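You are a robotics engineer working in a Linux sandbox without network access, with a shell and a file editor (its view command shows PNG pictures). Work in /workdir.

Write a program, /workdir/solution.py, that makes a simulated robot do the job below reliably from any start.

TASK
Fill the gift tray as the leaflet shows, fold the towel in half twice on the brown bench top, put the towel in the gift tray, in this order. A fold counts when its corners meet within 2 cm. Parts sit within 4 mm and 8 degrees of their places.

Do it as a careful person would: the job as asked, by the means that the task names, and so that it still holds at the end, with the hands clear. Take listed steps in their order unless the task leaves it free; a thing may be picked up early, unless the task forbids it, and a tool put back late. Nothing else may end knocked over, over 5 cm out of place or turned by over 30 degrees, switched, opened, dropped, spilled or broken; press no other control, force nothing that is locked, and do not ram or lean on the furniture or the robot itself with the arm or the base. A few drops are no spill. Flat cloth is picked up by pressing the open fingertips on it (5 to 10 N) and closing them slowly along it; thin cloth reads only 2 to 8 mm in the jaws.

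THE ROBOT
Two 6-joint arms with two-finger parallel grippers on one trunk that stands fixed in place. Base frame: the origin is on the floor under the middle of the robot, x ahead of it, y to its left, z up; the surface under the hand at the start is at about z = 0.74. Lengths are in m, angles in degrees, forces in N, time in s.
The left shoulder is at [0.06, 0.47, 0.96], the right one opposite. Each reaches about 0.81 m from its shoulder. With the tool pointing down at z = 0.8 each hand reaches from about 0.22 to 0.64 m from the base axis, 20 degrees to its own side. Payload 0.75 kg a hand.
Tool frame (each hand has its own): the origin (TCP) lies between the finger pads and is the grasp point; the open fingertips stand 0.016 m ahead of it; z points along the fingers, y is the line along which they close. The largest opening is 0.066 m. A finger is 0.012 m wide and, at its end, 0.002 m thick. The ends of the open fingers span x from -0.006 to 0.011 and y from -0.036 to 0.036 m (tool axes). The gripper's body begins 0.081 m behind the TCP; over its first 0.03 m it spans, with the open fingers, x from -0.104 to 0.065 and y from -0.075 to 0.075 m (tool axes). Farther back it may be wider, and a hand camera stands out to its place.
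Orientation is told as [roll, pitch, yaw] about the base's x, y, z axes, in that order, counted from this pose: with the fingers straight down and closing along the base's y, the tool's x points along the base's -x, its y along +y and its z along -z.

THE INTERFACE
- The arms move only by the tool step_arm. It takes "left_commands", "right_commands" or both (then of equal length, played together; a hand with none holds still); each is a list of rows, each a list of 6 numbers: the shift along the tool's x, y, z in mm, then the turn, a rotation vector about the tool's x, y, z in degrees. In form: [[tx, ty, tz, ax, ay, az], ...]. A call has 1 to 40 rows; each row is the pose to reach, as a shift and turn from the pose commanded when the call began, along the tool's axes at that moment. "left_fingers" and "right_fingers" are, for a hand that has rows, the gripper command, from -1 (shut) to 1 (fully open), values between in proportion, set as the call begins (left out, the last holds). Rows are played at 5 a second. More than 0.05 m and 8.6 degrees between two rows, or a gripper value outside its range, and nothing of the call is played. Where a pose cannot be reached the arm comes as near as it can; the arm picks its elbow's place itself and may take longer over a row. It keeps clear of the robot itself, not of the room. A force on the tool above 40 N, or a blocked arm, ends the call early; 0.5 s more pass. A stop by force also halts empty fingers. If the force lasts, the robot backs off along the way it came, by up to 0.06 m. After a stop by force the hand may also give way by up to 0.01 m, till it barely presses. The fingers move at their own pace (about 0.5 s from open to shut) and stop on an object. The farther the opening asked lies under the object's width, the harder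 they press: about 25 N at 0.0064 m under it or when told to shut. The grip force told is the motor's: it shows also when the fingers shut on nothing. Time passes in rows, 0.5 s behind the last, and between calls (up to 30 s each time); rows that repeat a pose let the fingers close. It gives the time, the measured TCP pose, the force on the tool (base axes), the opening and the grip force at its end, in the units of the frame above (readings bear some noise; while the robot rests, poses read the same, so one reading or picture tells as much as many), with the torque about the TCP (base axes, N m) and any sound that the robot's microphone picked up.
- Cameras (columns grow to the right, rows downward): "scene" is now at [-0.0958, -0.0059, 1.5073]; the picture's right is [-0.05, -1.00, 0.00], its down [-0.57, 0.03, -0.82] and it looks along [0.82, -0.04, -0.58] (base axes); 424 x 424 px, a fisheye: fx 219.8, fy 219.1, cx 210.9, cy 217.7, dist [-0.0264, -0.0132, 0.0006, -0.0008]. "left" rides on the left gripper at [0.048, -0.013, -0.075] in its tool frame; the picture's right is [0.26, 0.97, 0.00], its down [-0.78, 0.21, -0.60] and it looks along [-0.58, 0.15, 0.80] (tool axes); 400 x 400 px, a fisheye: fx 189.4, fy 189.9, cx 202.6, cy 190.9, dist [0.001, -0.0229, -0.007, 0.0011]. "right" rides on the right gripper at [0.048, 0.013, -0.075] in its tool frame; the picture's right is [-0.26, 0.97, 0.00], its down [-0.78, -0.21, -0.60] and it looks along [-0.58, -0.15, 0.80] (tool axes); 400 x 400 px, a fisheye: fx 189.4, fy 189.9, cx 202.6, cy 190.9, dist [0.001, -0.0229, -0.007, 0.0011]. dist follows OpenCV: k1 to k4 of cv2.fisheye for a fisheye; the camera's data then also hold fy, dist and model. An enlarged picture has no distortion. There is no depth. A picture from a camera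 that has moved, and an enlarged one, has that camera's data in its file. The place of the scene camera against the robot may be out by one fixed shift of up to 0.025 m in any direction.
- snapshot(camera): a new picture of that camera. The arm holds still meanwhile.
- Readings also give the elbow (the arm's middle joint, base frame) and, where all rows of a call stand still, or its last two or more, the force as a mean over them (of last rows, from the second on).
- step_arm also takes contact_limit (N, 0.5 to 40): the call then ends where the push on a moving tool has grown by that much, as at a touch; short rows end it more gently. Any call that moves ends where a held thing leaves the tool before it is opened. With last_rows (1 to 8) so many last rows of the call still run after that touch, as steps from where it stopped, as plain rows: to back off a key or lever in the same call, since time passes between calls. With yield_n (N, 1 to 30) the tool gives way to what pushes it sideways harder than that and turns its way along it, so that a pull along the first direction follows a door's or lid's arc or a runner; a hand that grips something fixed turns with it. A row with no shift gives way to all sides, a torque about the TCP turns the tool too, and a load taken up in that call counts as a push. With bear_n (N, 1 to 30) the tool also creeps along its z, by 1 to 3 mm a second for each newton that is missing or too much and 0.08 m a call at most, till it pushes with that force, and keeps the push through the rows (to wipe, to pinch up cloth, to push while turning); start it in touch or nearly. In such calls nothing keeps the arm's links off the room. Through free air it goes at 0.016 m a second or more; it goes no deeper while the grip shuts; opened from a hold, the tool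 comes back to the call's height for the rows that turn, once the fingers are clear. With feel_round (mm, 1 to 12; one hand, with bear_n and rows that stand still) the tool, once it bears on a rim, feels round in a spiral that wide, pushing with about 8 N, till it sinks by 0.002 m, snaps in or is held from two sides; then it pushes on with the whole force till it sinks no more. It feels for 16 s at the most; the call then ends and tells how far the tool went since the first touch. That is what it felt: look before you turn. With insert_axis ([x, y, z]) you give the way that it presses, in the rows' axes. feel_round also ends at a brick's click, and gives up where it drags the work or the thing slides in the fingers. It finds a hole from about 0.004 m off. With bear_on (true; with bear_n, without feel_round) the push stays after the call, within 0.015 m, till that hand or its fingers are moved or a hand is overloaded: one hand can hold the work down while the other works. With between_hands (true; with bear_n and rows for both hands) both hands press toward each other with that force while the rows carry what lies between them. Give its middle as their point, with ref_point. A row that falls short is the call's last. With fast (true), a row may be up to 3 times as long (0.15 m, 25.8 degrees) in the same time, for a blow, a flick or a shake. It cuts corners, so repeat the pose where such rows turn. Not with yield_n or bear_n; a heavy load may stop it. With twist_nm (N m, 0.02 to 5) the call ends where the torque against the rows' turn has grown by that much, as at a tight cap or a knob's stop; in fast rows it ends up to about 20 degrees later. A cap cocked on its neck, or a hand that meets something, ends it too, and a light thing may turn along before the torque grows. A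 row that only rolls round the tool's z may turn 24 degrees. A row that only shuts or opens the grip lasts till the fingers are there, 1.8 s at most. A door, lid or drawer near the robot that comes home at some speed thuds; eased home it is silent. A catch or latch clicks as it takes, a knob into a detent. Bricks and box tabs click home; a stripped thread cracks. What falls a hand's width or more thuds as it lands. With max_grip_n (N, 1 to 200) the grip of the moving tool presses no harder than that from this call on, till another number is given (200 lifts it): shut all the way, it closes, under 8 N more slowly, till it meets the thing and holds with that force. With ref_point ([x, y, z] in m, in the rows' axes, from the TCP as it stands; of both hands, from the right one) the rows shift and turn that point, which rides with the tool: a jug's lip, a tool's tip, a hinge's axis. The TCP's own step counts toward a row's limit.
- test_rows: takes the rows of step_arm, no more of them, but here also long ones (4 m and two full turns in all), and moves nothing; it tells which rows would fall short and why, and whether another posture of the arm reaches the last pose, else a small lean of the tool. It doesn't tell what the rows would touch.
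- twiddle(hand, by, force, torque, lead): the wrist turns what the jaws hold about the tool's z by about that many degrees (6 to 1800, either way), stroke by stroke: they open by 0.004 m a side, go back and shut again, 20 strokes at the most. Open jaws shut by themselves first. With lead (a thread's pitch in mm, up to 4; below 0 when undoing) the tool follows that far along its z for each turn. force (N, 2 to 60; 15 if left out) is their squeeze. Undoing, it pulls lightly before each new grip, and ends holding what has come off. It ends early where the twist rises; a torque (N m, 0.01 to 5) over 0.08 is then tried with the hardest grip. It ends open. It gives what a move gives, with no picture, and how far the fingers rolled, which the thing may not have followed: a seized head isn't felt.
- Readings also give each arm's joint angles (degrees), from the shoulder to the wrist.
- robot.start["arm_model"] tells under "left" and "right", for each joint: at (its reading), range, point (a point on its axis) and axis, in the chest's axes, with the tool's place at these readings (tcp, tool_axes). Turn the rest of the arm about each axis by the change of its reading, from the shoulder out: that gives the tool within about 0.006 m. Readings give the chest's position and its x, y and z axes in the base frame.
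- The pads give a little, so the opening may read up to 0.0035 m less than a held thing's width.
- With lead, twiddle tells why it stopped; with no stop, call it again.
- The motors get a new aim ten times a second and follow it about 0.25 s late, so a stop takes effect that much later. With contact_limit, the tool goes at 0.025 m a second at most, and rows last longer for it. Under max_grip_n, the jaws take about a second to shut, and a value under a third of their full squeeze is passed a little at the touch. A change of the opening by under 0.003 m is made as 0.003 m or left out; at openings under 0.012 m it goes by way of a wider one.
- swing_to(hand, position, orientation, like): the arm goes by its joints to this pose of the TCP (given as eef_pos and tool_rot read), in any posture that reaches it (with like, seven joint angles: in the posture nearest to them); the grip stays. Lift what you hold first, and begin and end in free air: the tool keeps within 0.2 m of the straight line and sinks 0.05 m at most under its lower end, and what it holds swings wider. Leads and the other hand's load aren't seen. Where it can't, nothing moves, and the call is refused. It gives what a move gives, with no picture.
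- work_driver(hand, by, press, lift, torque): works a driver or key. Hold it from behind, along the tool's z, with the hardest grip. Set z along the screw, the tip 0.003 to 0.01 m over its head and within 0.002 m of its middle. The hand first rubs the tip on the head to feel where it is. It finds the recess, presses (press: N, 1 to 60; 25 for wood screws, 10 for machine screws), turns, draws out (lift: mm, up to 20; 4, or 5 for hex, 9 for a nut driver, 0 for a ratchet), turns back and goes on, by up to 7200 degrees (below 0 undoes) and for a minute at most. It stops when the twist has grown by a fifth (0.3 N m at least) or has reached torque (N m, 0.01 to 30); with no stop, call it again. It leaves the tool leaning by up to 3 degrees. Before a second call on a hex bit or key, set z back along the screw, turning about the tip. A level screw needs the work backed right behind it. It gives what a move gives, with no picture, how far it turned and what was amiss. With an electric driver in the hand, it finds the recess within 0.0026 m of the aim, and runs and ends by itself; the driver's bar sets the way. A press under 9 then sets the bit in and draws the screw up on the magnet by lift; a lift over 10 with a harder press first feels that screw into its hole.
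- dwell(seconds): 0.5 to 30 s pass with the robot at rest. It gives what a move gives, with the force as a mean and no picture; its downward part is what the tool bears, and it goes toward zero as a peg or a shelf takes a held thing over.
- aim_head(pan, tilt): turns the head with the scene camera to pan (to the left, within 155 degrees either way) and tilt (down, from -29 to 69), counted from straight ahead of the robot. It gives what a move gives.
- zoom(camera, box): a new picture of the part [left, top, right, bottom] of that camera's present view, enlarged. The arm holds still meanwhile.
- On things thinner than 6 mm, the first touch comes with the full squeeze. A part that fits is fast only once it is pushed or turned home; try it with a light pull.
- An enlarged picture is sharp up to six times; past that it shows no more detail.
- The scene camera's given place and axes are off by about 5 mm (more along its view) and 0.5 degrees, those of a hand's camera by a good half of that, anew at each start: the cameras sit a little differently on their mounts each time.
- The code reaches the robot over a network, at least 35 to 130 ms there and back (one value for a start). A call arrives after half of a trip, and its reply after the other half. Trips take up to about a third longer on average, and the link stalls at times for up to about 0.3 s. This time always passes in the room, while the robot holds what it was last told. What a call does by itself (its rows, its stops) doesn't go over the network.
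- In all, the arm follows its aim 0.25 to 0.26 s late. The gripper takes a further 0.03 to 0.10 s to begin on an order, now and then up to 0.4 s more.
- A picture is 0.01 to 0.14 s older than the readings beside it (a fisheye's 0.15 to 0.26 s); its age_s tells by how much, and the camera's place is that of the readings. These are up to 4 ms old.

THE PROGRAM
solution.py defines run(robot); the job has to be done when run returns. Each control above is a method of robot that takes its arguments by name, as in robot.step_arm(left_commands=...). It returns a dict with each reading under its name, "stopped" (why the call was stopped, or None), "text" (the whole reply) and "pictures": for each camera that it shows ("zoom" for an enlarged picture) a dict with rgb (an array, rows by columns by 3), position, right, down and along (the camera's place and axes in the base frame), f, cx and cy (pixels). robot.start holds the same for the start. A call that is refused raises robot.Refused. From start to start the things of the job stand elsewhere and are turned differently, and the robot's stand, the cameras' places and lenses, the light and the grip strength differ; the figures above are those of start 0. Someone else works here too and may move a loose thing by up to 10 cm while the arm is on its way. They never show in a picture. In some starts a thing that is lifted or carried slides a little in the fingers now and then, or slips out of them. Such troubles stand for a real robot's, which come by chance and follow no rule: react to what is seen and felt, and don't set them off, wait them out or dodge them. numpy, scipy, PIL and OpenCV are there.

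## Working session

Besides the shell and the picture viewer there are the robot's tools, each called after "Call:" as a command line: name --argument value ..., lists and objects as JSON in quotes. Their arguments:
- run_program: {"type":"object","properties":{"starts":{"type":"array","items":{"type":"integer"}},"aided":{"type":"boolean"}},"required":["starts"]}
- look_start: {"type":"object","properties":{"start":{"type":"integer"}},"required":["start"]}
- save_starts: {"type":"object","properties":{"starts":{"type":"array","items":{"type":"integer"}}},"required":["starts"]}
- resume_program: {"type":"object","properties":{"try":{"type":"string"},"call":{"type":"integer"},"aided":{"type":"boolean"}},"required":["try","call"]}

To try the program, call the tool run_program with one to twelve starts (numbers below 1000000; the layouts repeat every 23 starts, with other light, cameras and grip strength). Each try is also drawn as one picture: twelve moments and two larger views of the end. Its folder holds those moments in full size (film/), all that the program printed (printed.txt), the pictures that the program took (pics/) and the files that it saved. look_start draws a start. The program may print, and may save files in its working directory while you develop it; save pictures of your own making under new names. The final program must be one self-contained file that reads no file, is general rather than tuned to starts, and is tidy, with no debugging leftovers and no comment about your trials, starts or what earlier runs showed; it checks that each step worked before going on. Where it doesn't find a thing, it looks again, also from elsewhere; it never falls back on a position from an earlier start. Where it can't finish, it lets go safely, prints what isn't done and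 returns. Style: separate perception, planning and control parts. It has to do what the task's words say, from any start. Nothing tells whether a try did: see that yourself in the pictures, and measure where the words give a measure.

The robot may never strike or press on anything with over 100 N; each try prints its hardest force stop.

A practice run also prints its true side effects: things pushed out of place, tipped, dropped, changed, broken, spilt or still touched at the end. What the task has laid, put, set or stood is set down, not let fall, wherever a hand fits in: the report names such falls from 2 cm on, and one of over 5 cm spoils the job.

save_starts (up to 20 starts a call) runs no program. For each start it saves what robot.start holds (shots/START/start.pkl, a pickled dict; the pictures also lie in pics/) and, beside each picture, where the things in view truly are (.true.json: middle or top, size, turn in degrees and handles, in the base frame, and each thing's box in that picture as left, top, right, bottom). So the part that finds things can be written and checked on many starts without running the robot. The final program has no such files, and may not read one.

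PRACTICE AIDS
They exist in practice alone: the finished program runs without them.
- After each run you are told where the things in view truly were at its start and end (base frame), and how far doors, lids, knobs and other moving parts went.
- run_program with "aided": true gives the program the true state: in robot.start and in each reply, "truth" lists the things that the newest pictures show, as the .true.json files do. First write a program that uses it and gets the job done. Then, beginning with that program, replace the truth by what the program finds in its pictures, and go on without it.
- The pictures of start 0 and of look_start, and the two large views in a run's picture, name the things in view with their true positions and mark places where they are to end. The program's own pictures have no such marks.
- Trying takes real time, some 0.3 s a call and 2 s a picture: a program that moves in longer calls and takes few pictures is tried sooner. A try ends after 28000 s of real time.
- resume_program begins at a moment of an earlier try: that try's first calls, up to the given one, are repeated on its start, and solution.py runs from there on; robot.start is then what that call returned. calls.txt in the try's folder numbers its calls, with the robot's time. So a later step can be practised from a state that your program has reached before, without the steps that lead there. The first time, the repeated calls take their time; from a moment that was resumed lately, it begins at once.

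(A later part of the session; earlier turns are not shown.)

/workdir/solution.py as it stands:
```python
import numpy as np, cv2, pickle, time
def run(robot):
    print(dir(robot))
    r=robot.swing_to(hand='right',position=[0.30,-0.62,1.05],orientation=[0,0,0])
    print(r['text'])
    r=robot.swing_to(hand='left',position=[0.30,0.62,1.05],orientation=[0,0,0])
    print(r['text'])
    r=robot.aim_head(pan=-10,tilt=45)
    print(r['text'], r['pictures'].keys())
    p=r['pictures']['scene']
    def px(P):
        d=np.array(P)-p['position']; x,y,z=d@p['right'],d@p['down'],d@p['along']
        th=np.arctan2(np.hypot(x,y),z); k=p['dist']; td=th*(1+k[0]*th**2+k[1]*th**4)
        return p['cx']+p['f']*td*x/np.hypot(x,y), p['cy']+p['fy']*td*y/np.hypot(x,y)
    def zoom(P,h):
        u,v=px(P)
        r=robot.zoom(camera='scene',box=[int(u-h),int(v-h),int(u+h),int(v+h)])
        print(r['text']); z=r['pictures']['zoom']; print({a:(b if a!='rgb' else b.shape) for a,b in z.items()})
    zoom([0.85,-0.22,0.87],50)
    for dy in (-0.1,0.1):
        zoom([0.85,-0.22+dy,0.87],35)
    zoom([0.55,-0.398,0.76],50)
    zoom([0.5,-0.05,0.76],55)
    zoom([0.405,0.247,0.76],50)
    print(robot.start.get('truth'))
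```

Call:
run_program --starts '[0]' --aided true

```text
start 0: the program crashed; ended at 6 s after 3 calls; force stops 0; side effects: none; picture: runs/004_start0/film.png
truly, at the start (base frame, m): gift tray middle [0.55, -0.398, 0.76], turned 172.0 degrees; hair mask jar middle [0.303, -0.225, 0.765], turned 142.0 degrees; shampoo bar box middle [0.496, 0.064, 0.775], turned -3.0 degrees; hair oil bottle middle [0.472, -0.166, 0.785], turned 153.0 degrees; hair tie box middle [0.487, -0.057, 0.78], turned -56.0 degrees; hair mist bottle middle [0.552, -0.065, 0.789], turned -114.0 degrees; conditioner bottle middle [0.604, 0.025, 0.799], turned -84.0 degrees; towel middle [0.405, 0.247, 0.758], its own corners [[0.282, 0.316, 0.754], [0.403, 0.266, 0.743], [0.572, 0.179, 0.743], [0.341, 0.088, 0.743]], 37% lying open; brown bench top top [0.605, 0.02, 0.74], turned -90.0 degrees; gift tray top [0.517, -0.393, 0.744], turned 172.0 degrees
truly, at the end (base frame, m): gift tray middle [0.55, -0.398, 0.76], turned 172.0 degrees; hair mask jar middle [0.303, -0.225, 0.765], turned 142.0 degrees; shampoo bar box middle [0.496, 0.064, 0.775], turned -3.0 degrees; hair oil bottle middle [0.472, -0.166, 0.785], turned 153.0 degrees; hair tie box middle [0.487, -0.057, 0.78], turned -56.0 degrees; hair mist bottle middle [0.552, -0.065, 0.789], turned -114.0 degrees; conditioner bottle middle [0.604, 0.025, 0.799], turned -84.0 degrees; towel middle [0.405, 0.247, 0.758], its own corners [[0.282, 0.316, 0.754], [0.403, 0.266, 0.743], [0.572, 0.179, 0.743], [0.341, 0.088, 0.743]], 37% lying open; brown bench top top [0.605, 0.02, 0.74], turned -90.0 degrees; gift tray top [0.517, -0.393, 0.744], turned 172.0 degrees; sun fluid box middle [0.535, -0.82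, 0.789], turned -75.0 degrees; wide lock lid middle [0.45, -0.895, 0.757], turned -99.0 degrees
, 'start']
time_s: 2.1
left_eef_pos: [0.3458, 0.0694, 0.9877]
left_tool_rot: [0.9, 0.4, -0.3]
left_force: [1.9, -3.3, 1.4]
left_torque: [0.09, 0.18, 0.0]
left_width: 0.066
left_grasp_force: 0.2
left_joint angles: [54.6, 28.5, 0.0, 63.0, -0.1, 89.5, 54.2]
left_elbow: [0.1729, 0.3109, 1.1949]
right_eef_pos: [0.3011, -0.6203, 1.0444]
right_tool_rot: [0.5, 1.2, 0.1]
right_force: [8.1, -4.7, 3.6]
right_torque: [0.09, 0.3, -0.01]
right_width: 0.066
right_grasp_force: 0.1
right_joint angles: [-31.7, -13.2, 0.0, 107.3, -0.2, 87.2, -31.9]
right_elbow: [0.051, -0.465, 1.266]
chest position: [-0.0001, -0.0001, 0.96]
chest axes: [[1.0, -0.0001, 0.0], [0.0001, 1.0, 0.0], [0.0, 0.0, 1.0]]
head pan, tilt: [-3.0, 35.1]
time_s: 4.6
left_eef_pos: [0.3014, 0.6202, 1.045]
left_tool_rot: [-0.6, 1.1, 0.1]
left_force: [9.9, 4.9, 3.5]
left_torque: [-0.14, 0.09, 0.02]
left_width: 0.066
left_grasp_force: 0.0
left_joint angles: [-31.8, -13.3, 0.0, 107.3, -0.1, 87.3, -31.7]
left_elbow: [0.051, 0.4639, 1.2661]
right_eef_pos: [0.3006, -0.62, 1.0441]
right_tool_rot: [0.5, 1.2, 0.1]
right_force: [8.9, -4.6, 2.9]
right_torque: [0.05, 0.23, -0.04]
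right_width: 0.066
right_grasp_force: 0.1
right_joint angles: [-31.8, -13.3, 0.0, 107.5, -0.2, 87.2, -31.9]
right_elbow: [0.0502, -0.4641, 1.2661]
chest position: [-0.0001, -0.0001, 0.96]
chest axes: [[1.0, 0.0001, 0.0], [-0.0001, 1.0, 0.0], [0.0, 0.0, 1.0]]
head pan, tilt: [-3.0, 35.1]
time_s: 5.8
left_eef_pos: [0.301, 0.6199, 1.0445]
left_tool_rot: [-0.6, 1.1, 0.1]
left_force: [8.5, 5.7, 4.5]
left_torque: [-0.19, 0.25, 0.04]
left_width: 0.066
left_grasp_force: 0.1
left_joint angles: [-31.8, -13.3, 0.0, 107.4, -0.1, 87.2, -31.8]
left_elbow: [0.051, 0.4639, 1.2661]
right_eef_pos: [0.3004, -0.62, 1.044]
right_tool_rot: [0.5, 1.2, 0.1]
right_force: [8.0, -3.8, 3.0]
right_torque: [0.06, 0.15, -0.02]
right_width: 0.066
right_grasp_force: 0.0
right_joint angles: [-31.8, -13.4, 0.0, 107.5, -0.2, 87.2, -31.9]
right_elbow: [0.0502, -0.4641, 1.2661]
chest position: [-0.0001, -0.0001, 0.96]
chest axes: [[1.0, 0.0, 0.0], [0.0, 1.0, 0.0], [0.0, 0.0, 1.0]]
head pan, tilt: [-10.0, 44.9] dict_keys([])
Traceback (most recent call last):
  File "solution.py", line 10, in run
    p=r['pictures']['scene']
      ~~~~~~~~~~~~~^^^^^^^^^
KeyError: 'scene'
```

```bash
cd /workdir; sed -i "s/    print(r\['text'\], r\['pictures'\].keys())/    r=robot.snapshot(camera='scene')/; s/^    print(r\['text'\])$//; s/print(dir(robot))//" solution.py; cat solution.py
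```

```text
import numpy as np, cv2, pickle, time
def run(robot):
    
    r=robot.swing_to(hand='right',position=[0.30,-0.62,1.05],orientation=[0,0,0])

    r=robot.swing_to(hand='left',position=[0.30,0.62,1.05],orientation=[0,0,0])

    r=robot.aim_head(pan=-10,tilt=45)
    r=robot.snapshot(camera='scene')
    p=r['pictures']['scene']
    def px(P):
        d=np.array(P)-p['position']; x,y,z=d@p['right'],d@p['down'],d@p['along']
        th=np.arctan2(np.hypot(x,y),z); k=p['dist']; td=th*(1+k[0]*th**2+k[1]*th**4)
        return p['cx']+p['f']*td*x/np.hypot(x,y), p['cy']+p['fy']*td*y/np.hypot(x,y)
    def zoom(P,h):
        u,v=px(P)
        r=robot.zoom(camera='scene',box=[int(u-h),int(v-h),int(u+h),int(v+h)])
        print(r['text']); z=r['pictures']['zoom']; print({a:(b if a!='rgb' else b.shape) for a,b in z.items()})
    zoom([0.85,-0.22,0.87],50)
    for dy in (-0.1,0.1):
        zoom([0.85,-0.22+dy,0.87],35)
    zoom([0.55,-0.398,0.76],50)
    zoom([0.5,-0.05,0.76],55)
    zoom([0.405,0.247,0.76],50)
    print(robot.start.get('truth'))
```

Call:
run_program --starts '[0]' --aided true

```text
start 0: the program ran to its end; ended at 7 s after 10 calls; force stops 0; side effects: none; picture: runs/005_start0/film.png
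truly, at the start (base frame, m): gift tray middle [0.55, -0.398, 0.76], turned 172.0 degrees; hair mask jar middle [0.303, -0.225, 0.765], turned 142.0 degrees; shampoo bar box middle [0.496, 0.064, 0.775], turned -3.0 degrees; hair oil bottle middle [0.472, -0.166, 0.785], turned 153.0 degrees; hair tie box middle [0.487, -0.057, 0.78], turned -56.0 degrees; hair mist bottle middle [0.552, -0.065, 0.789], turned -114.0 degrees; conditioner bottle middle [0.604, 0.025, 0.799], turned -84.0 degrees; towel middle [0.405, 0.247, 0.758], its own corners [[0.282, 0.316, 0.754], [0.403, 0.266, 0.743], [0.572, 0.179, 0.743], [0.341, 0.088, 0.743]], 37% lying open; brown bench top top [0.605, 0.02, 0.74], turned -90.0 degrees; gift tray top [0.517, -0.393, 0.744], turned 172.0 degrees
truly, at the end (base frame, m): gift tray middle [0.55, -0.398, 0.76], turned 172.0 degrees; hair mask jar middle [0.303, -0.225, 0.765], turned 142.0 degrees; shampoo bar box middle [0.496, 0.064, 0.775], turned -3.0 degrees; hair oil bottle middle [0.472, -0.166, 0.785], turned 153.0 degrees; hair tie box middle [0.487, -0.057, 0.78], turned -56.0 degrees; hair mist bottle middle [0.552, -0.065, 0.789], turned -114.0 degrees; conditioner bottle middle [0.604, 0.025, 0.799], turned -84.0 degrees; towel middle [0.405, 0.247, 0.758], its own corners [[0.282, 0.316, 0.754], [0.403, 0.266, 0.743], [0.572, 0.179, 0.743], [0.341, 0.088, 0.743]], 37% lying open; brown bench top top [0.605, 0.02, 0.74], turned -90.0 degrees; gift tray top [0.517, -0.393, 0.744], turned 172.0 degrees; sun fluid box middle [0.535, -0.82, 0.789], turned -75.0 degrees; wide lock lid middle [0.45, -0.895, 0.757], turned -99.0 degrees
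 -0.7071]), 'f': 1222.1, 'cx': 289.8, 'cy': 489.4, 'age_s': 0.185, 'rgb': (424, 424, 3)}
3.77 times; it has an f, cx and cy of its own
{'position': array([-0.107 , -0.0175,  1.4889]), 'right': array([-0.1724, -0.985 ,  0.    ]), 'down': array([-0.6966,  0.1219, -0.7071]), 'along': array([ 0.6965, -0.1219, -0.7071]), 'f': 828.0, 'cx': -19.6, 'cy': 201.6, 'age_s': 0.195, 'rgb': (424, 424, 3)}
3.56 times; it has an f, cx and cy of its own
{'position': array([-0.107 , -0.0175,  1.4889]), 'right': array([-0.1724, -0.985 ,  0.    ]), 'down': array([-0.6966,  0.1219, -0.7071]), 'along': array([ 0.6965, -0.1219, -0.7071]), 'f': 782.8, 'cx': 279.8, 'cy': 130.1, 'age_s': 0.209, 'rgb': (424, 424, 3)}
3.08 times; it has an f, cx and cy of its own
{'position': array([-0.107 , -0.0175,  1.4889]), 'right': array([-0.1724, -0.985 ,  0.    ]), 'down': array([-0.6966,  0.1219, -0.7071]), 'along': array([ 0.6965, -0.1219, -0.7071]), 'f': 675.9, 'cx': 532.1, 'cy': 31.7, 'age_s': 0.209, 'rgb': (424, 424, 3)}
[{'name': 'gift tray', 'centre': [0.55, -0.398, 0.76], 'size': [0.25, 0.32, 0.04], 'yaw': 172.0, 'tilt': 0, 'foot_top_z': [0.74, 0.78]}, {'name': 'hair mask jar', 'centre': [0.303, -0.225, 0.765], 'size': [0.05, 0.05, 0.05], 'yaw': 142.0, 'tilt': 0, 'foot_top_z': [0.74, 0.79]}, {'name': 'shampoo bar box', 'centre': [0.496, 0.064, 0.775], 'size': [0.054, 0.025, 0.07], 'yaw': -3.0, 'tilt': 0, 'foot_top_z': [0.74, 0.81]}, {'name': 'hair oil bottle', 'centre': [0.472, -0.166, 0.785], 'size': [0.032, 0.031, 0.091], 'yaw': 153.0, 'tilt': 0, 'foot_top_z': [0.74, 0.831]}, {'name': 'hair tie box', 'centre': [0.487, -0.057, 0.78], 'size': [0.042, 0.02, 0.08], 'yaw': -56.0, 'tilt': 0, 'foot_top_z': [0.74, 0.82]}, {'name': 'hair mist bottle', 'centre': [0.552, -0.065, 0.789], 'size': [0.024, 0.023,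 0.098], 'yaw': -114.0, 'tilt': 0, 'foot_top_z': [0.74, 0.838]}, {'name': 'conditioner bottle', 'centre': [0.604, 0.025, 0.799], 'size': [0.04, 0.039, 0.118], 'yaw': -84.0, 'tilt': 0, 'foot_top_z': [0.74, 0.858]}, {'name': 'towel', 'centre': [0.405, 0.247, 0.758], 'corners': [[0.282, 0.316, 0.754], [0.341, 0.088, 0.743], [0.572, 0.179, 0.743], [0.469, 0.309, 0.743]], 'top_z': 0.808, 'own_corners': [[0.282, 0.316, 0.754], [0.403, 0.266, 0.743], [0.572, 0.179, 0.743], [0.341, 0.088, 0.743]], 'lies_open': 0.37}, {'name': 'brown bench top', 'top': [0.605, 0.02, 0.74], 'size': [1.23, 0.74], 'yaw': -90.0}, {'name': 'gift tray', 'top': [0.517, -0.393, 0.744], 'size': [0.172, 0.308], 'yaw': 172.0}]
```

```bash
cd /workdir; ls -R runs/005_start0; cat runs/005_start0/calls.txt; python3 -c "
import cv2,glob,numpy as np
f=sorted(glob.glob('runs/005_start0/pics/*zoom*.png'))
ims=[cv2.resize(np.clip(cv2.imread(x)*1.4,0,255).astype('uint8'),None,fx=1.5,fy=1.5,interpolation=cv2.INTER_CUBIC) for x in f]
print([i.shape for i in ims])
H=max(i.shape[0] for i in ims);W=max(i.shape[1] for i in ims)
ims=[np.pad(i,((0,H-i.shape[0]),(0,W-i.shape[1]),(0,0))) for i in ims]
cv2.imwrite('view/a.png',np.vstack([np.hstack(ims[:3]),np.hstack(ims[3:6])]))
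"
```

```text
runs/005_start0:
calls.txt
film
film.png
pics
printed.txt
solution.py

runs/005_start0/film:
00_0s.png
01_0s.png
02_6s.png
03_6s.png
04_6s.png
05_6s.png
06_6s.png
07_6s.png
08_6s.png
09_6s.png
10_7s.png
11_7s.png

runs/005_start0/pics:
000_left.json
000_left.png
000_right.json
000_right.png
000_scene.json
000_scene.png
005_scene.json
005_scene.png
006_zoom.json
006_zoom.png
007_zoom.json
007_zoom.png
008_zoom.json
008_zoom.png
009_zoom.json
009_zoom.png
010_zoom.json
010_zoom.png
011_zoom.json
011_zoom.png
1 2.2 s swing_to
2 4.7 s swing_to
3 5.9 s aim_head
4 6.0 s snapshot
5 6.1 s zoom
6 6.2 s zoom
7 6.3 s zoom
8 6.4 s zoom
9 6.5 s zoom
10 6.6 s zoom
[(636, 636, 3), (636, 636, 3), (636, 636, 3), (636, 636, 3), (636, 636, 3), (636, 636, 3)]
```

View /workdir/view/a.png

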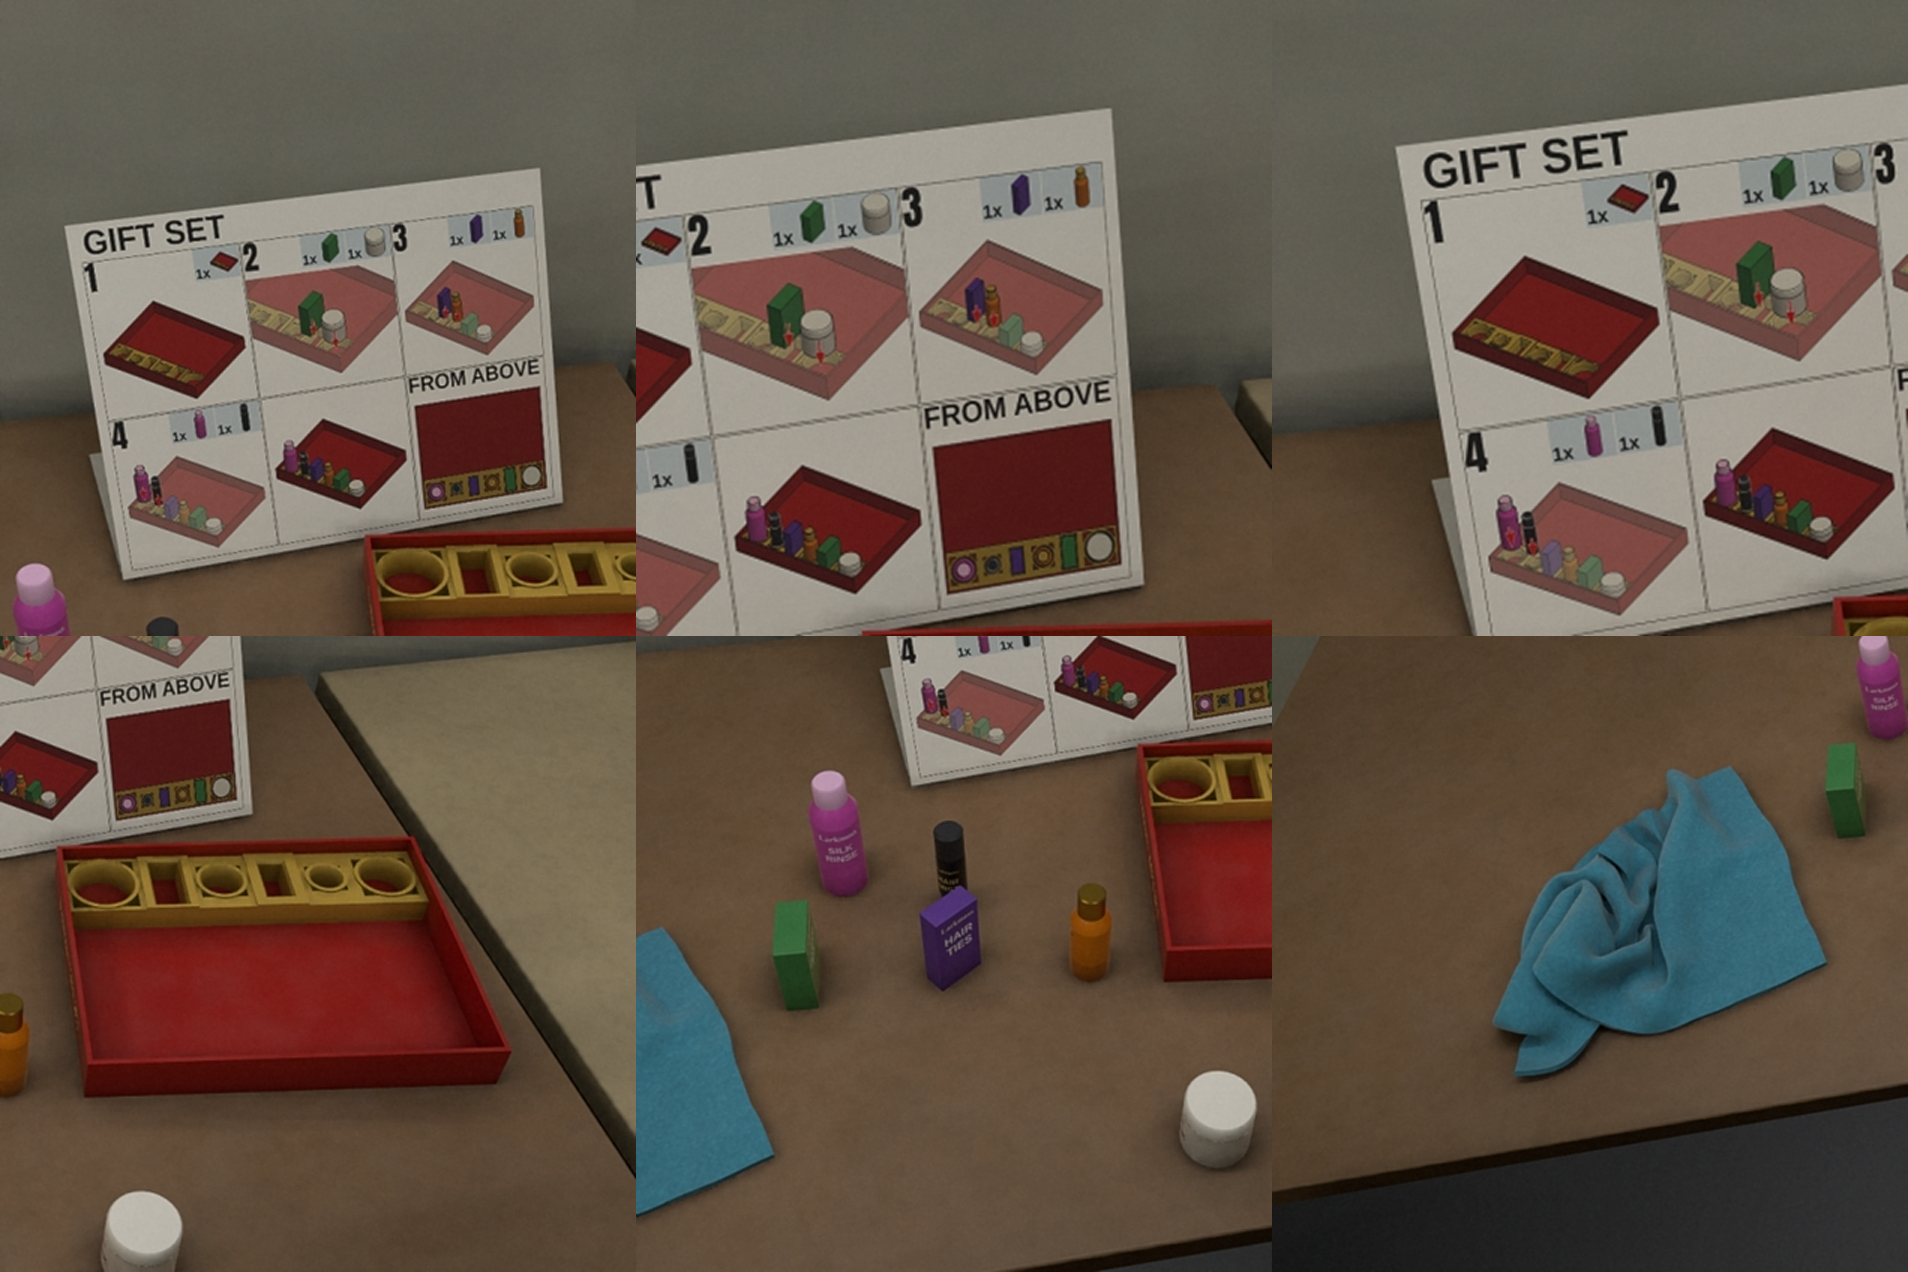

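View /workdir/runs/005_start0/film.png

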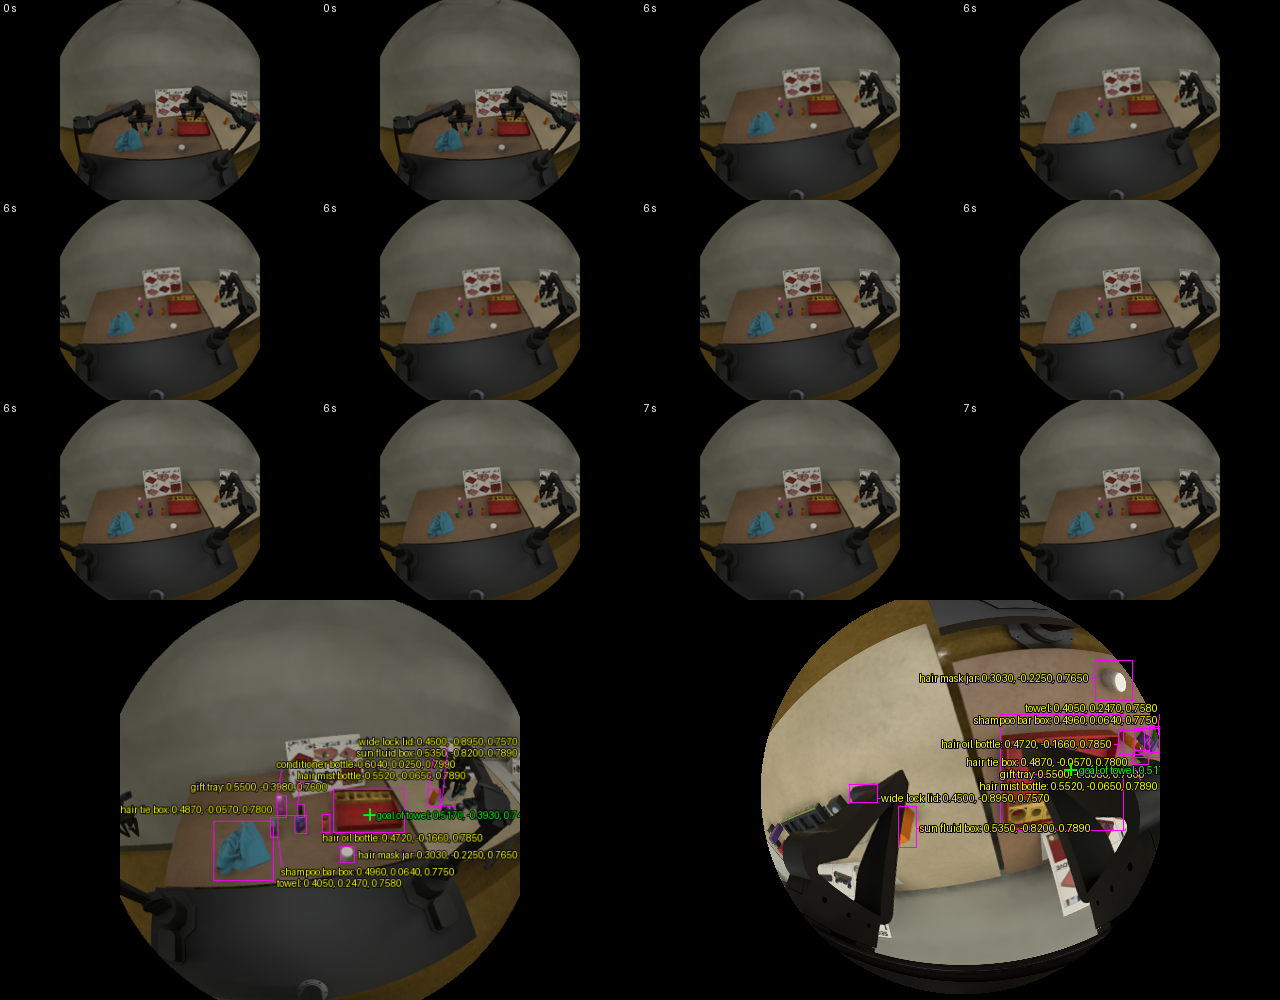

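```bash
cd /workdir; python3 - <<'E'
import json,numpy as np
for s in range(23):
    for t in json.load(open(f'shots/{s}/pics/000_scene.true.json'))['things']:
        if t['name']=='towel':
            c=np.array(t['own_corners']); print(s,c.tolist(),np.round([np.linalg.norm(c[i]-c[(i+1)%4]) for i in range(4)],3))
E
mkdir -p exp; cat > exp/lib.py <<'E'
import numpy as np, cv2, pickle, time, json
from scipy.spatial.transform import Rotation as Rot
R0=np.diag([-1.,1.,-1.])
def rpy2R(r): return Rot.from_euler('xyz',r,degrees=True).as_matrix()@R0
def R2rpy(R): return Rot.from_matrix(R@R0.T).as_euler('xyz',degrees=True)
def toolR(yaw,tilt=0,spin=0):
    return Rot.from_euler('ZYZ',[yaw,-tilt,spin],degrees=True).as_matrix()@R0
def project(p,P):
    d=np.atleast_2d(P)-p['position']; x,y,z=d@p['right'],d@p['down'],d@p['along']
    if p.get('model')=='fisheye':
        r=np.hypot(x,y)+1e-12; th=np.arctan2(r,z); k=p['dist']; td=th*(1+k[0]*th**2+k[1]*th**4+k[2]*th**6+k[3]*th**8)
        return np.c_[p['cx']+p['f']*td*x/r, p['cy']+p['fy']*td*y/r]
    return np.c_[p['cx']+p['f']*x/z,p['cy']+p['f']*y/z]
class Bot:
    def __init__(s,robot):
        s.r=robot; s.last=robot.start; s.log=[('start',{},robot.start)]; s.cmd={}; s.t0=time.time()
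    def call(s,name,**kw):
        t=time.time(); r=getattr(s.r,name)(**kw); s.log.append((name,kw,r))
        if 'left_eef_pos' in r: s.last=r
        r['real']=time.time()-t; r['cmd']={h:(v[0].copy(),v[1].copy()) for h,v in s.cmd.items()}
        return r
    def save(s): pickle.dump(s.log,open('log.pkl','wb'))
    def pose(s,h): return np.array(s.last[h+'_eef_pos']),rpy2R(s.last[h+'_tool_rot'])
    def swing(s,h,p,R):
        s.cmd[h]=(np.array(p,float),R)
        return s.call('swing_to',hand=h,position=[float(x) for x in p],orientation=[float(x) for x in R2rpy(R)])
    def rows(s,h,poses):
        p0,R0_=s.cmd[h]
        return [[float(v) for v in np.r_[R0_.T@(np.array(p)-p0)*1000,Rot.from_matrix(R0_.T@R).as_rotvec(degrees=True)]] for p,R in poses]
    def line(s,h,p,R=None,step=0.03,n=None,start=None):
        p0,Ra=start or s.cmd[h]; R=Ra if R is None else R; p=np.array(p,float)
        rv=Rot.from_matrix(Ra.T@R).as_rotvec()
        n=n or int(max(1,np.ceil(np.linalg.norm(p-p0)/step),np.ceil(np.degrees(np.linalg.norm(rv))/7)))
        return [(p0+(p-p0)*k/n,Ra@Rot.from_rotvec(rv*k/n).as_matrix()) for k in range(1,n+1)]
    def play(s,paths,fingers={},**kw):
        n=max(len(v) for v in paths.values())
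        for h,v in paths.items():
            v=v+[v[-1]]*(n-len(v)); kw[h+'_commands']=s.rows(h,v); s.cmd[h]=v[-1]
        for h,v in fingers.items(): kw[h+'_fingers']=v
        return s.call('step_arm',**kw)
    def move(s,h,p,R=None,step=0.03,f=None,hold=0,**kw):
        l=s.line(h,p,R,step); l+= [l[-1]]*hold
        return s.play({h:l},{} if f is None else {h:f},**kw)
    def grip(s,h,f,n=3,**kw): return s.play({h:[s.cmd[h]]*n},{h:f},**kw)
    def show(s,h,r=None,tag=''):
        r=r or s.last
        print(tag,'t',r['time_s'],'real %.1f'%r.get('real',0),'cmd',np.round(s.cmd[h][0],4),'pos',r[h+'_eef_pos'],'rot',r[h+'_tool_rot'],'F',r[h+'_force'],'w',r[h+'_width'],'g',r[h+'_grasp_force'],r['stopped'],list(r['pictures']))
    def snap(s,c='scene'): return s.call('snapshot',camera=c)['pictures'][c]
    def zoom(s,p,P,h,c='scene'):
        u,v=project(p,P)[0]
        return s.call('zoom',camera=c,box=[int(u-h),int(v-h),int(u+h),int(v+h)])
    def truth(s,name):
        for n,k,r in s.log[::-1]:
            for t in r.get('truth') or []:
                if t['name']==name and 'top' not in t: return t
E
cat > exp/e1.py <<'E'
def run(robot):
    b=Bot(robot)
    try:
        b.swing('left',[0.30,0.55,1.05],toolR(0))
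        b.swing('right',[0.45,-0.40,0.95],toolR(0))
        for p,R in [([0.56,-0.40,0.90],toolR(0)),([0.62,-0.32,0.82],toolR(0,10)),([0.62,-0.41,0.82],toolR(0,10)),([0.60,-0.50,0.82],toolR(0,10)),([0.56,-0.40,0.86],toolR(60,0)),([0.56,-0.40,0.86],toolR(-60,0)),([0.50,-0.40,0.86],toolR(0,30)),([0.40,-0.30,0.90],toolR(0,0))]:
            r=b.move('right',p,R,hold=2); b.show('right')
            r=b.call('zoom',camera='right',box=[110,100,290,280]); print(r['real'])
        print(b.last['text'])
        b.move('right',[0.30,-0.5,1.05],toolR(0))
        b.call('aim_head',pan=25,tilt=52)
        sc=b.snap()
        t=b.truth('towel'); print(t)
        c=np.array(t['own_corners'][3]); m=np.array(t['centre']); d=(m-c)[:2]; d/=np.linalg.norm(d)
        g=c[:2]+0.035*d
        R=toolR(-20)
        b.swing('left',[g[0],g[1],0.90],R); b.show('left')
        b.move('left',[g[0],g[1],0.775],hold=2,f=0.2); b.show('left')
        r=b.grip('left',0.2,n=6,bear_n=7); b.show('left'); print(r['text'])
        for f in (-0.2,-0.6,-1):
            r=b.grip('left',f,n=3,bear_n=7); b.show('left')
        print(r['text'])
        b.zoom(sc,[g[0],g[1],0.76],40)
        p=b.cmd['left'][0]
        b.move('left',p+[0,0,0.08]); b.show('left')
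        b.move('left',p+[0,0.1,0.25]); b.show('left')
        b.zoom(sc,[g[0],g[1]+0.1,0.86],70)
        b.move('left',p+[0,0.15,0.45]); b.show('left')
        b.zoom(sc,[g[0],g[1]+0.1,0.9],90)
        print(b.truth('towel'))
    finally: b.save()
E
cat exp/lib.py exp/e1.py > solution.py
```

```text
0 [[0.282, 0.316, 0.754], [0.403, 0.266, 0.743], [0.572, 0.179, 0.743], [0.341, 0.088, 0.743]] [0.131 0.19  0.248 0.236]
1 [[0.395, 0.468, 0.775], [0.488, 0.401, 0.743], [0.653, 0.297, 0.743], [0.413, 0.232, 0.743]] [0.119 0.195 0.249 0.239]
2 [[0.321, 0.422, 0.743], [0.415, 0.323, 0.743], [0.549, 0.191, 0.743], [0.3, 0.17, 0.743]] [0.137 0.188 0.25  0.253]
3 [[0.343, 0.429, 0.743], [0.461, 0.357, 0.743], [0.618, 0.245, 0.743], [0.375, 0.184, 0.743]] [0.138 0.193 0.251 0.247]
4 [[0.314, 0.411, 0.743], [0.417, 0.326, 0.743], [0.562, 0.206, 0.743], [0.317, 0.168, 0.743]] [0.134 0.188 0.248 0.243]
5 [[0.336, 0.363, 0.743], [0.461, 0.31, 0.743], [0.623, 0.232, 0.743], [0.39, 0.14, 0.743]] [0.136 0.18  0.251 0.229]
6 [[0.261, 0.33, 0.767], [0.369, 0.286, 0.743], [0.527, 0.227, 0.743], [0.339, 0.105, 0.743]] [0.119 0.169 0.224 0.239]
7 [[0.295, 0.322, 0.743], [0.431, 0.282, 0.743], [0.604, 0.21, 0.743], [0.375, 0.106, 0.743]] [0.142 0.187 0.252 0.23 ]
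8 [[0.38, 0.271, 0.743], [0.486, 0.183, 0.743], [0.594, 0.053, 0.743], [0.385, 0.018, 0.743]] [0.138 0.169 0.212 0.253]
9 [[0.245, 0.245, 0.743], [0.364, 0.182, 0.743], [0.526, 0.079, 0.743], [0.287, 0.011, 0.743]] [0.135 0.192 0.248 0.238]
10 [[0.275, 0.381, 0.743], [0.384, 0.295, 0.743], [0.523, 0.168, 0.743], [0.274, 0.146, 0.743]] [0.139 0.188 0.25  0.235]
11 [[0.304, 0.456, 0.743], [0.422, 0.387, 0.743], [0.578, 0.286, 0.743], [0.34, 0.218, 0.743]] [0.137 0.186 0.248 0.241]
12 [[0.257, 0.47, 0.743], [0.342, 0.371, 0.743], [0.459, 0.218, 0.743], [0.216, 0.231, 0.743]] [0.13  0.193 0.243 0.242]
13 [[0.465, 0.442, 0.743], [0.545, 0.336, 0.743], [0.659, 0.185, 0.743], [0.413, 0.217, 0.743]] [0.133 0.189 0.248 0.231]
14 [[0.3, 0.32, 0.765], [0.404, 0.242, 0.743], [0.547, 0.107, 0.743], [0.299, 0.088, 0.743]] [0.132 0.197 0.249 0.233]
15 [[0.296, 0.407, 0.743], [0.415, 0.34, 0.743], [0.577, 0.243, 0.743], [0.338, 0.172, 0.743]] [0.137 0.189 0.249 0.239]
16 [[0.35, 0.345, 0.743], [0.478, 0.296, 0.743], [0.623, 0.212, 0.743], [0.414, 0.121, 0.743]] [0.137 0.168 0.228 0.233]
17 [[0.294, 0.315, 0.743], [0.417, 0.257, 0.743], [0.559, 0.156, 0.743], [0.341, 0.086, 0.743]] [0.136 0.174 0.229 0.234]
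18 [[0.255, 0.351, 0.766], [0.36, 0.293, 0.743], [0.505, 0.228, 0.743], [0.316, 0.116, 0.743]] [0.122 0.159 0.22  0.244]
19 [[0.417, 0.432, 0.775], [0.508, 0.365, 0.743], [0.669, 0.255, 0.743], [0.422, 0.202, 0.743]] [0.117 0.195 0.253 0.232]
20 [[0.397, 0.395, 0.743], [0.52, 0.338, 0.743], [0.685, 0.253, 0.743], [0.453, 0.162, 0.743]] [0.136 0.186 0.249 0.24 ]
21 [[0.353, 0.523, 0.743], [0.425, 0.412, 0.743], [0.507, 0.255, 0.743], [0.285, 0.289, 0.743]] [0.132 0.177 0.225 0.244]
22 [[0.248, 0.324, 0.743], [0.369, 0.264, 0.743], [0.53, 0.169, 0.743], [0.297, 0.093, 0.743]] [0.135 0.187 0.245 0.236]
```

Call:
run_program --starts '[0]' --aided true

```text
start 0: the program ran to its end; ended at 46 s after 33 calls; force stops 0; side effects: hair towel is still touched; picture: runs/006_start0/film.png
truly, at the start (base frame, m): gift tray middle [0.55, -0.398, 0.76], turned 172.0 degrees; hair mask jar middle [0.303, -0.225, 0.765], turned 142.0 degrees; shampoo bar box middle [0.496, 0.064, 0.775], turned -3.0 degrees; hair oil bottle middle [0.472, -0.166, 0.785], turned 153.0 degrees; hair tie box middle [0.487, -0.057, 0.78], turned -56.0 degrees; hair mist bottle middle [0.552, -0.065, 0.789], turned -114.0 degrees; conditioner bottle middle [0.604, 0.025, 0.799], turned -84.0 degrees; towel middle [0.405, 0.247, 0.758], its own corners [[0.282, 0.316, 0.754], [0.403, 0.266, 0.743], [0.572, 0.179, 0.743], [0.341, 0.088, 0.743]], 37% lying open; brown bench top top [0.605, 0.02, 0.74], turned -90.0 degrees; gift tray top [0.517, -0.393, 0.744], turned 172.0 degrees
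truly, at the end (base frame, m): gift tray middle [0.55, -0.398, 0.76], turned 172.0 degrees; hair mask jar middle [0.303, -0.225, 0.765], turned 142.0 degrees; shampoo bar box middle [0.496, 0.064, 0.775], turned -3.0 degrees; hair oil bottle middle [0.472, -0.166, 0.785], turned 153.0 degrees; hair tie box middle [0.487, -0.057, 0.78], turned -56.0 degrees; hair mist bottle middle [0.552, -0.065, 0.789], turned -114.0 degrees; conditioner bottle middle [0.604, 0.025, 0.799], turned -84.0 degrees; towel middle [0.347, 0.283, 0.938], its own corners [[0.293, 0.403, 0.761], [0.398, 0.267, 0.744], [0.412, 0.199, 0.985], [0.352, 0.258, 1.174]], 12% lying open; brown bench top top [0.605, 0.02, 0.74], turned -90.0 degrees; gift tray top [0.517, -0.393, 0.744], turned 172.0 degrees
ght_eef_pos: [0.299, -0.5005, 1.0442]
right_tool_rot: [0.2, 1.2, 0.0]
right_force: [2.5, 0.6, -2.8]
right_mean force: [1.8, 0.61, -3.47]
right_torque: [-0.03, -0.18, -0.02]
right_width: 0.066
right_grasp_force: 0.1
right_joint angles: [-7.3, -21.4, 0.0, 114.7, 0.0, 88.0, -7.3]
right_elbow: [0.0062, -0.4629, 1.2612]
left joints allow a turn about the tool's z of: [200.0, -140.0]
chest position: [-0.0002, -0.0001, 0.96]
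chest axes: [[1.0, 0.0, 0.0001], [0.0, 1.0, 0.0], [-0.0001, 0.0, 1.0]]
head pan, tilt: [24.9, 52.0]
 t 36.1 real 3.8 cmd [0.3541 0.1205 0.775 ] pos [0.3546, 0.1221, 0.757] rot [0.1, 0.0, -19.7] F [-6.3, 9.1, 12.6] w 0.025 g 0.3 None []
 t 38.2 real 4.0 cmd [0.3541 0.1205 0.775 ] pos [0.355, 0.1221, 0.7569] rot [0.2, 0.0, -19.7] F [-2.4, 3.7, 10.0] w 0.0118 g 1.3 None []
 t 40.3 real 4.4 cmd [0.3541 0.1205 0.775 ] pos [0.355, 0.1223, 0.7565] rot [0.3, 0.0, -19.8] F [-2.0, 3.8, 10.9] w 0.0048 g 25.6 None []
time_s: 40.3
left_eef_pos: [0.355, 0.1223, 0.7565]
left_tool_rot: [0.3, 0.0, -19.8]
left_force: [-2.0, 3.8, 10.9]
left_mean force: [-2.56, 4.22, 11.28]
left_torque: [-0.18, -0.07, 0.04]
left_width: 0.0048
left_grasp_force: 25.6
left_joint angles: [49.8, 38.6, 0.0, 93.4, -0.3, 48.1, 30.1]
left_elbow: [0.2109, 0.2921, 1.157]
right_eef_pos: [0.2994, -0.5005, 1.0451]
right_tool_rot: [0.2, 1.1, 0.0]
right_force: [2.0, -0.5, -2.7]
right_mean force: [2.11, 0.01, -2.46]
right_torque: [-0.04, -0.14, -0.02]
right_width: 0.066
right_grasp_force: 0.0
right_joint angles: [-7.3, -21.4, 0.0, 114.6, 0.0, 88.0, -7.4]
right_elbow: [0.0062, -0.4629, 1.2612]
left joints allow a turn about the tool's z of: [200.0, -140.0]
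chest position: [-0.0002, -0.0001, 0.96]
chest axes: [[1.0, 0.0, 0.0001], [0.0, 1.0, 0.0], [-0.0001, 0.0, 1.0]]
head pan, tilt: [24.9, 52.0]
 t 41.6 real 2.6 cmd [0.3541 0.1205 0.855 ] pos [0.3495, 0.1266, 0.8176] rot [1.4, 2.0, -19.7] F [1.5, -0.5, -6.9] w 0.0046 g 25.3 None []
 t 43.6 real 4.2 cmd [0.3541 0.2205 1.025 ] pos [0.3517, 0.2208, 0.9896] rot [0.8, 1.9, -19.7] F [1.2, -1.2, -6.6] w 0.0046 g 25.3 None []
 t 45.7 real 4.2 cmd [0.3541 0.2705 1.225 ] pos [0.3535, 0.2691, 1.1988] rot [0.3, 0.7, -19.6] F [-10.3, 6.1, -11.6] w 0.0046 g 24.8 None []
{'name': 'towel', 'centre': [0.347, 0.283, 0.937], 'corners': [[0.284, 0.397, 0.76], [0.328, 0.229, 0.847], [0.411, 0.216, 0.996], [0.41, 0.331, 0.952]], 'top_z': 1.198, 'own_corners': [[0.284, 0.397, 0.76], [0.399, 0.266, 0.744], [0.409, 0.214, 0.98], [0.352, 0.258, 1.174]], 'lies_open': 0.12}
```

```bash
cd /workdir; d=$(ls -d runs/* | tail -1); cat $d/printed.txt | cut -c1-260; ls $d $d/pics | grep -v json | tr '\n' ' '
```

```text
 t 5.5 real 1.0 cmd [ 0.56 -0.4   0.9 ] pos [0.5562, -0.4002, 0.8922] rot [-0.2, 1.1, 0.1] F [-15.4, -2.1, -0.1] w 0.066 g 0.1 None []
0.8411915302276611
 t 7.7 real 1.1 cmd [ 0.62 -0.32  0.82] pos [0.6145, -0.3211, 0.8116] rot [-0.5, -8.6, 0.1] F [-15.8, -4.1, 2.8] w 0.066 g 0.0 None []
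0.5433447360992432
 t 9.3 real 0.9 cmd [ 0.62 -0.41  0.82] pos [0.6138, -0.4127, 0.7981] rot [-0.6, -7.6, -0.2] F [19.2, 2.4, -5.2] w 0.066 g 0.0 None []
0.5270524024963379
 t 11.2 real 0.9 cmd [ 0.6  -0.5   0.82] pos [0.5938, -0.5005, 0.8] rot [-0.2, -7.7, -0.1] F [17.6, -0.8, -4.7] w 0.066 g 0.0 None []
0.676311731338501
 t 14.1 real 1.3 cmd [ 0.56 -0.4   0.86] pos [0.5538, -0.4002, 0.8404] rot [2.1, 1.4, 59.7] F [12.5, 2.5, -4.2] w 0.066 g 0.1 None []
0.5508103370666504
 t 18.8 real 2.2 cmd [ 0.56 -0.4   0.86] pos [0.5544, -0.4003, 0.8422] rot [-1.9, 0.9, -59.6] F [13.6, 1.5, -4.3] w 0.066 g 0.1 None []
0.8776686191558838
 t 21.9 real 1.6 cmd [ 0.5  -0.4   0.86] pos [0.4966, -0.3998, 0.8484] rot [-0.5, -28.4, 0.2] F [10.7, 3.7, -5.3] w 0.066 g 0.1 None []
0.61812424659729
 t 24.0 real 1.0 cmd [ 0.4 -0.3  0.9] pos [0.3968, -0.3026, 0.8941] rot [-0.8, 1.1, 0.3] F [-8.1, -4.2, -2.2] w 0.066 g 0.1 None []
0.8349199295043945
time_s: 24.0
left_eef_pos: [0.2994, 0.5496, 1.0452]
left_tool_rot: [-0.3, 1.0, 0.1]
left_force: [3.4, 0.8, 0.3]
left_mean force: [3.88, 1.09, 0.63]
left_torque: [-0.02, 0.03, 0.01]
left_width: 0.066
left_grasp_force: 0.0
left_joint angles: [-18.4, -19.4, 0.0, 112.8, 0.0, 87.7, -18.3]
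left_elbow: [0.0191, 0.4559, 1.2629]
right_eef_pos: [0.3968, -0.3026, 0.8941]
right_tool_rot: [-0.8, 1.1, 0.3]
right_force: [-8.1, -4.2, -2.2]
right_mean force: [-6.19, -3.42, -1.91]
right_torque: [0.01, -0.27, 0.06]
right_width: 0.066
right_grasp_force: 0.1
right_joint angles: [26.5, 11.8, 0.0, 107.7, -0.2, 61.8, 26.2]
right_elbow: [0.1669, -0.417, 1.241]
right joints allow a turn about the tool's z of: [140.0, -200.0]
chest position: [-0.0001, -0.0001, 0.96]
chest axes: [[1.0, 0.0, 0.0], [0.0, 1.0, 0.0], [0.0, 0.0, 1.0]]
head pan, tilt: [-3.0, 35.1]
{'name': 'towel', 'centre': [0.405, 0.247, 0.758], 'corners': [[0.282, 0.316, 0.754], [0.341, 0.088, 0.743], [0.572, 0.179, 0.743], [0.469, 0.309, 0.743]], 'top_z': 0.808, 'own_corners': [[0.282, 0.316, 0.754], [0.403, 0.266, 0.743], [0.572, 0.179, 0.743], [0.
 t 30.2 real 1.1 cmd [0.3541 0.1205 0.9   ] pos [0.35, 0.1249, 0.8942] rot [0.7, 1.1, -20.0] F [-7.9, 9.0, 1.2] w 0.066 g 0.1 None []
 t 32.2 real 1.1 cmd [0.3541 0.1205 0.775 ] pos [0.3536, 0.1223, 0.7735] rot [0.3, 0.3, -19.8] F [0.8, -1.4, 4.3] w 0.0401 g 0.1 None []
 t 34.5 real 3.6 cmd [0.3541 0.1205 0.775 ] pos [0.3531, 0.1219, 0.7573] rot [0.1, 0.2, -19.8] F [-4.0, 3.8, 11.7] w 0.0391 g 0.1 None []
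time_s: 34.5
left_eef_pos: [0.3531, 0.1219, 0.7573]
left_tool_rot: [0.1, 0.2, -19.8]
left_force: [-4.0, 3.8, 11.7]
left_mean force: [-0.71, 1.21, 7.59]
left_torque: [0.37, 0.16, -0.01]
left_width: 0.0391
left_grasp_force: 0.1
left_joint angles: [49.9, 38.5, 0.0, 93.6, 0.0, 48.2, 30.1]
left_elbow: [0.2101, 0.2919, 1.158]
right_eef_pos: [0.299, -0.5005, 1.0442]
right_tool_rot: [0.2, 1.2, 0.0]
right_force: [2.5, 0.6, -2.8]
right_mean force: [1.8, 0.61, -3.47]
right_torque: [-0.03, -0.18, -0.02]
right_width: 0.066
right_grasp_force: 0.1
right_joint angles: [-7.3, -21.4, 0.0, 114.7, 0.0, 88.0, -7.3]
right_elbow: [0.0062, -0.4629, 1.2612]
left joints allow a turn about the tool's z of: [200.0, -140.0]
chest position: [-0.0002, -0.0001, 0.96]
chest axes: [[1.0, 0.0, 0.0001], [0.0, 1.0, 0.0], [-0.0001, 0.0, 1.0]]
head pan, tilt: [24.9, 52.0]
 t 36.1 real 3.8 cmd [0.3541 0.1205 0.775 ] pos [0.3546, 0.1221, 0.757] rot [0.1, 0.0, -19.7] F [-6.3, 9.1, 12.6] w 0.025 g 0.3 None []
 t 38.2 real 4.0 cmd [0.3541 0.1205 0.775 ] pos [0.355, 0.1221, 0.7569] rot [0.2, 0.0, -19.7] F [-2.4, 3.7, 10.0] w 0.0118 g 1.3 None []
 t 40.3 real 4.4 cmd [0.3541 0.1205 0.775 ] pos [0.355, 0.1223, 0.7565] rot [0.3, 0.0, -19.8] F [-2.0, 3.8, 10.9] w 0.0048 g 25.6 None []
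time_s: 40.3
left_eef_pos: [0.355, 0.1223, 0.7565]
left_tool_rot: [0.3, 0.0, -19.8]
left_force: [-2.0, 3.8, 10.9]
left_mean force: [-2.56, 4.22, 11.28]
left_torque: [-0.18, -0.07, 0.04]
left_width: 0.0048
left_grasp_force: 25.6
left_joint angles: [49.8, 38.6, 0.0, 93.4, -0.3, 48.1, 30.1]
left_elbow: [0.2109, 0.2921, 1.157]
right_eef_pos: [0.2994, -0.5005, 1.0451]
right_tool_rot: [0.2, 1.1, 0.0]
right_force: [2.0, -0.5, -2.7]
right_mean force: [2.11, 0.01, -2.46]
right_torque: [-0.04, -0.14, -0.02]
right_width: 0.066
right_grasp_force: 0.0
right_joint angles: [-7.3, -21.4, 0.0, 114.6, 0.0, 88.0, -7.4]
right_elbow: [0.0062, -0.4629, 1.2612]
left joints allow a turn about the tool's z of: [200.0, -140.0]
chest position: [-0.0002, -0.0001, 0.96]
chest axes: [[1.0, 0.0, 0.0001], [0.0, 1.0, 0.0], [-0.0001, 0.0, 1.0]]
head pan, tilt: [24.9, 52.0]
 t 41.6 real 2.6 cmd [0.3541 0.1205 0.855 ] pos [0.3495, 0.1266, 0.8176] rot [1.4, 2.0, -19.7] F [1.5, -0.5, -6.9] w 0.0046 g 25.3 None []
 t 43.6 real 4.2 cmd [0.3541 0.2205 1.025 ] pos [0.3517, 0.2208, 0.9896] rot [0.8, 1.9, -19.7] F [1.2, -1.2, -6.6] w 0.0046 g 25.3 None []
 t 45.7 real 4.2 cmd [0.3541 0.2705 1.225 ] pos [0.3535, 0.2691, 1.1988] rot [0.3, 0.7, -19.6] F [-10.3, 6.1, -11.6] w 0.0046 g 24.8 None []
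{'name': 'towel', 'centre': [0.347, 0.283, 0.937], 'corners': [[0.284, 0.397, 0.76], [0.328, 0.229, 0.847], [0.411, 0.216, 0.996], [0.41, 0.331, 0.952]], 'top_z': 1.198, 'own_corners': [[0.284, 0.397, 0.76], [0.399, 0.266, 0.744], [0.409, 0.214, 0.98], [0.352,
runs/006_start0: calls.txt film film.png log.pkl pics printed.txt solution.py  runs/006_start0/pics: 000_left.png 000_right.png 000_scene.png 005_zoom.png 007_zoom.png 009_zoom.png 012_zoom.png 014_zoom.png 017_zoom.png 019_zoom.png 022_zoom.png 025_scene.png 034_zoom.png 037_zoom.png 040_zoom.png 
```

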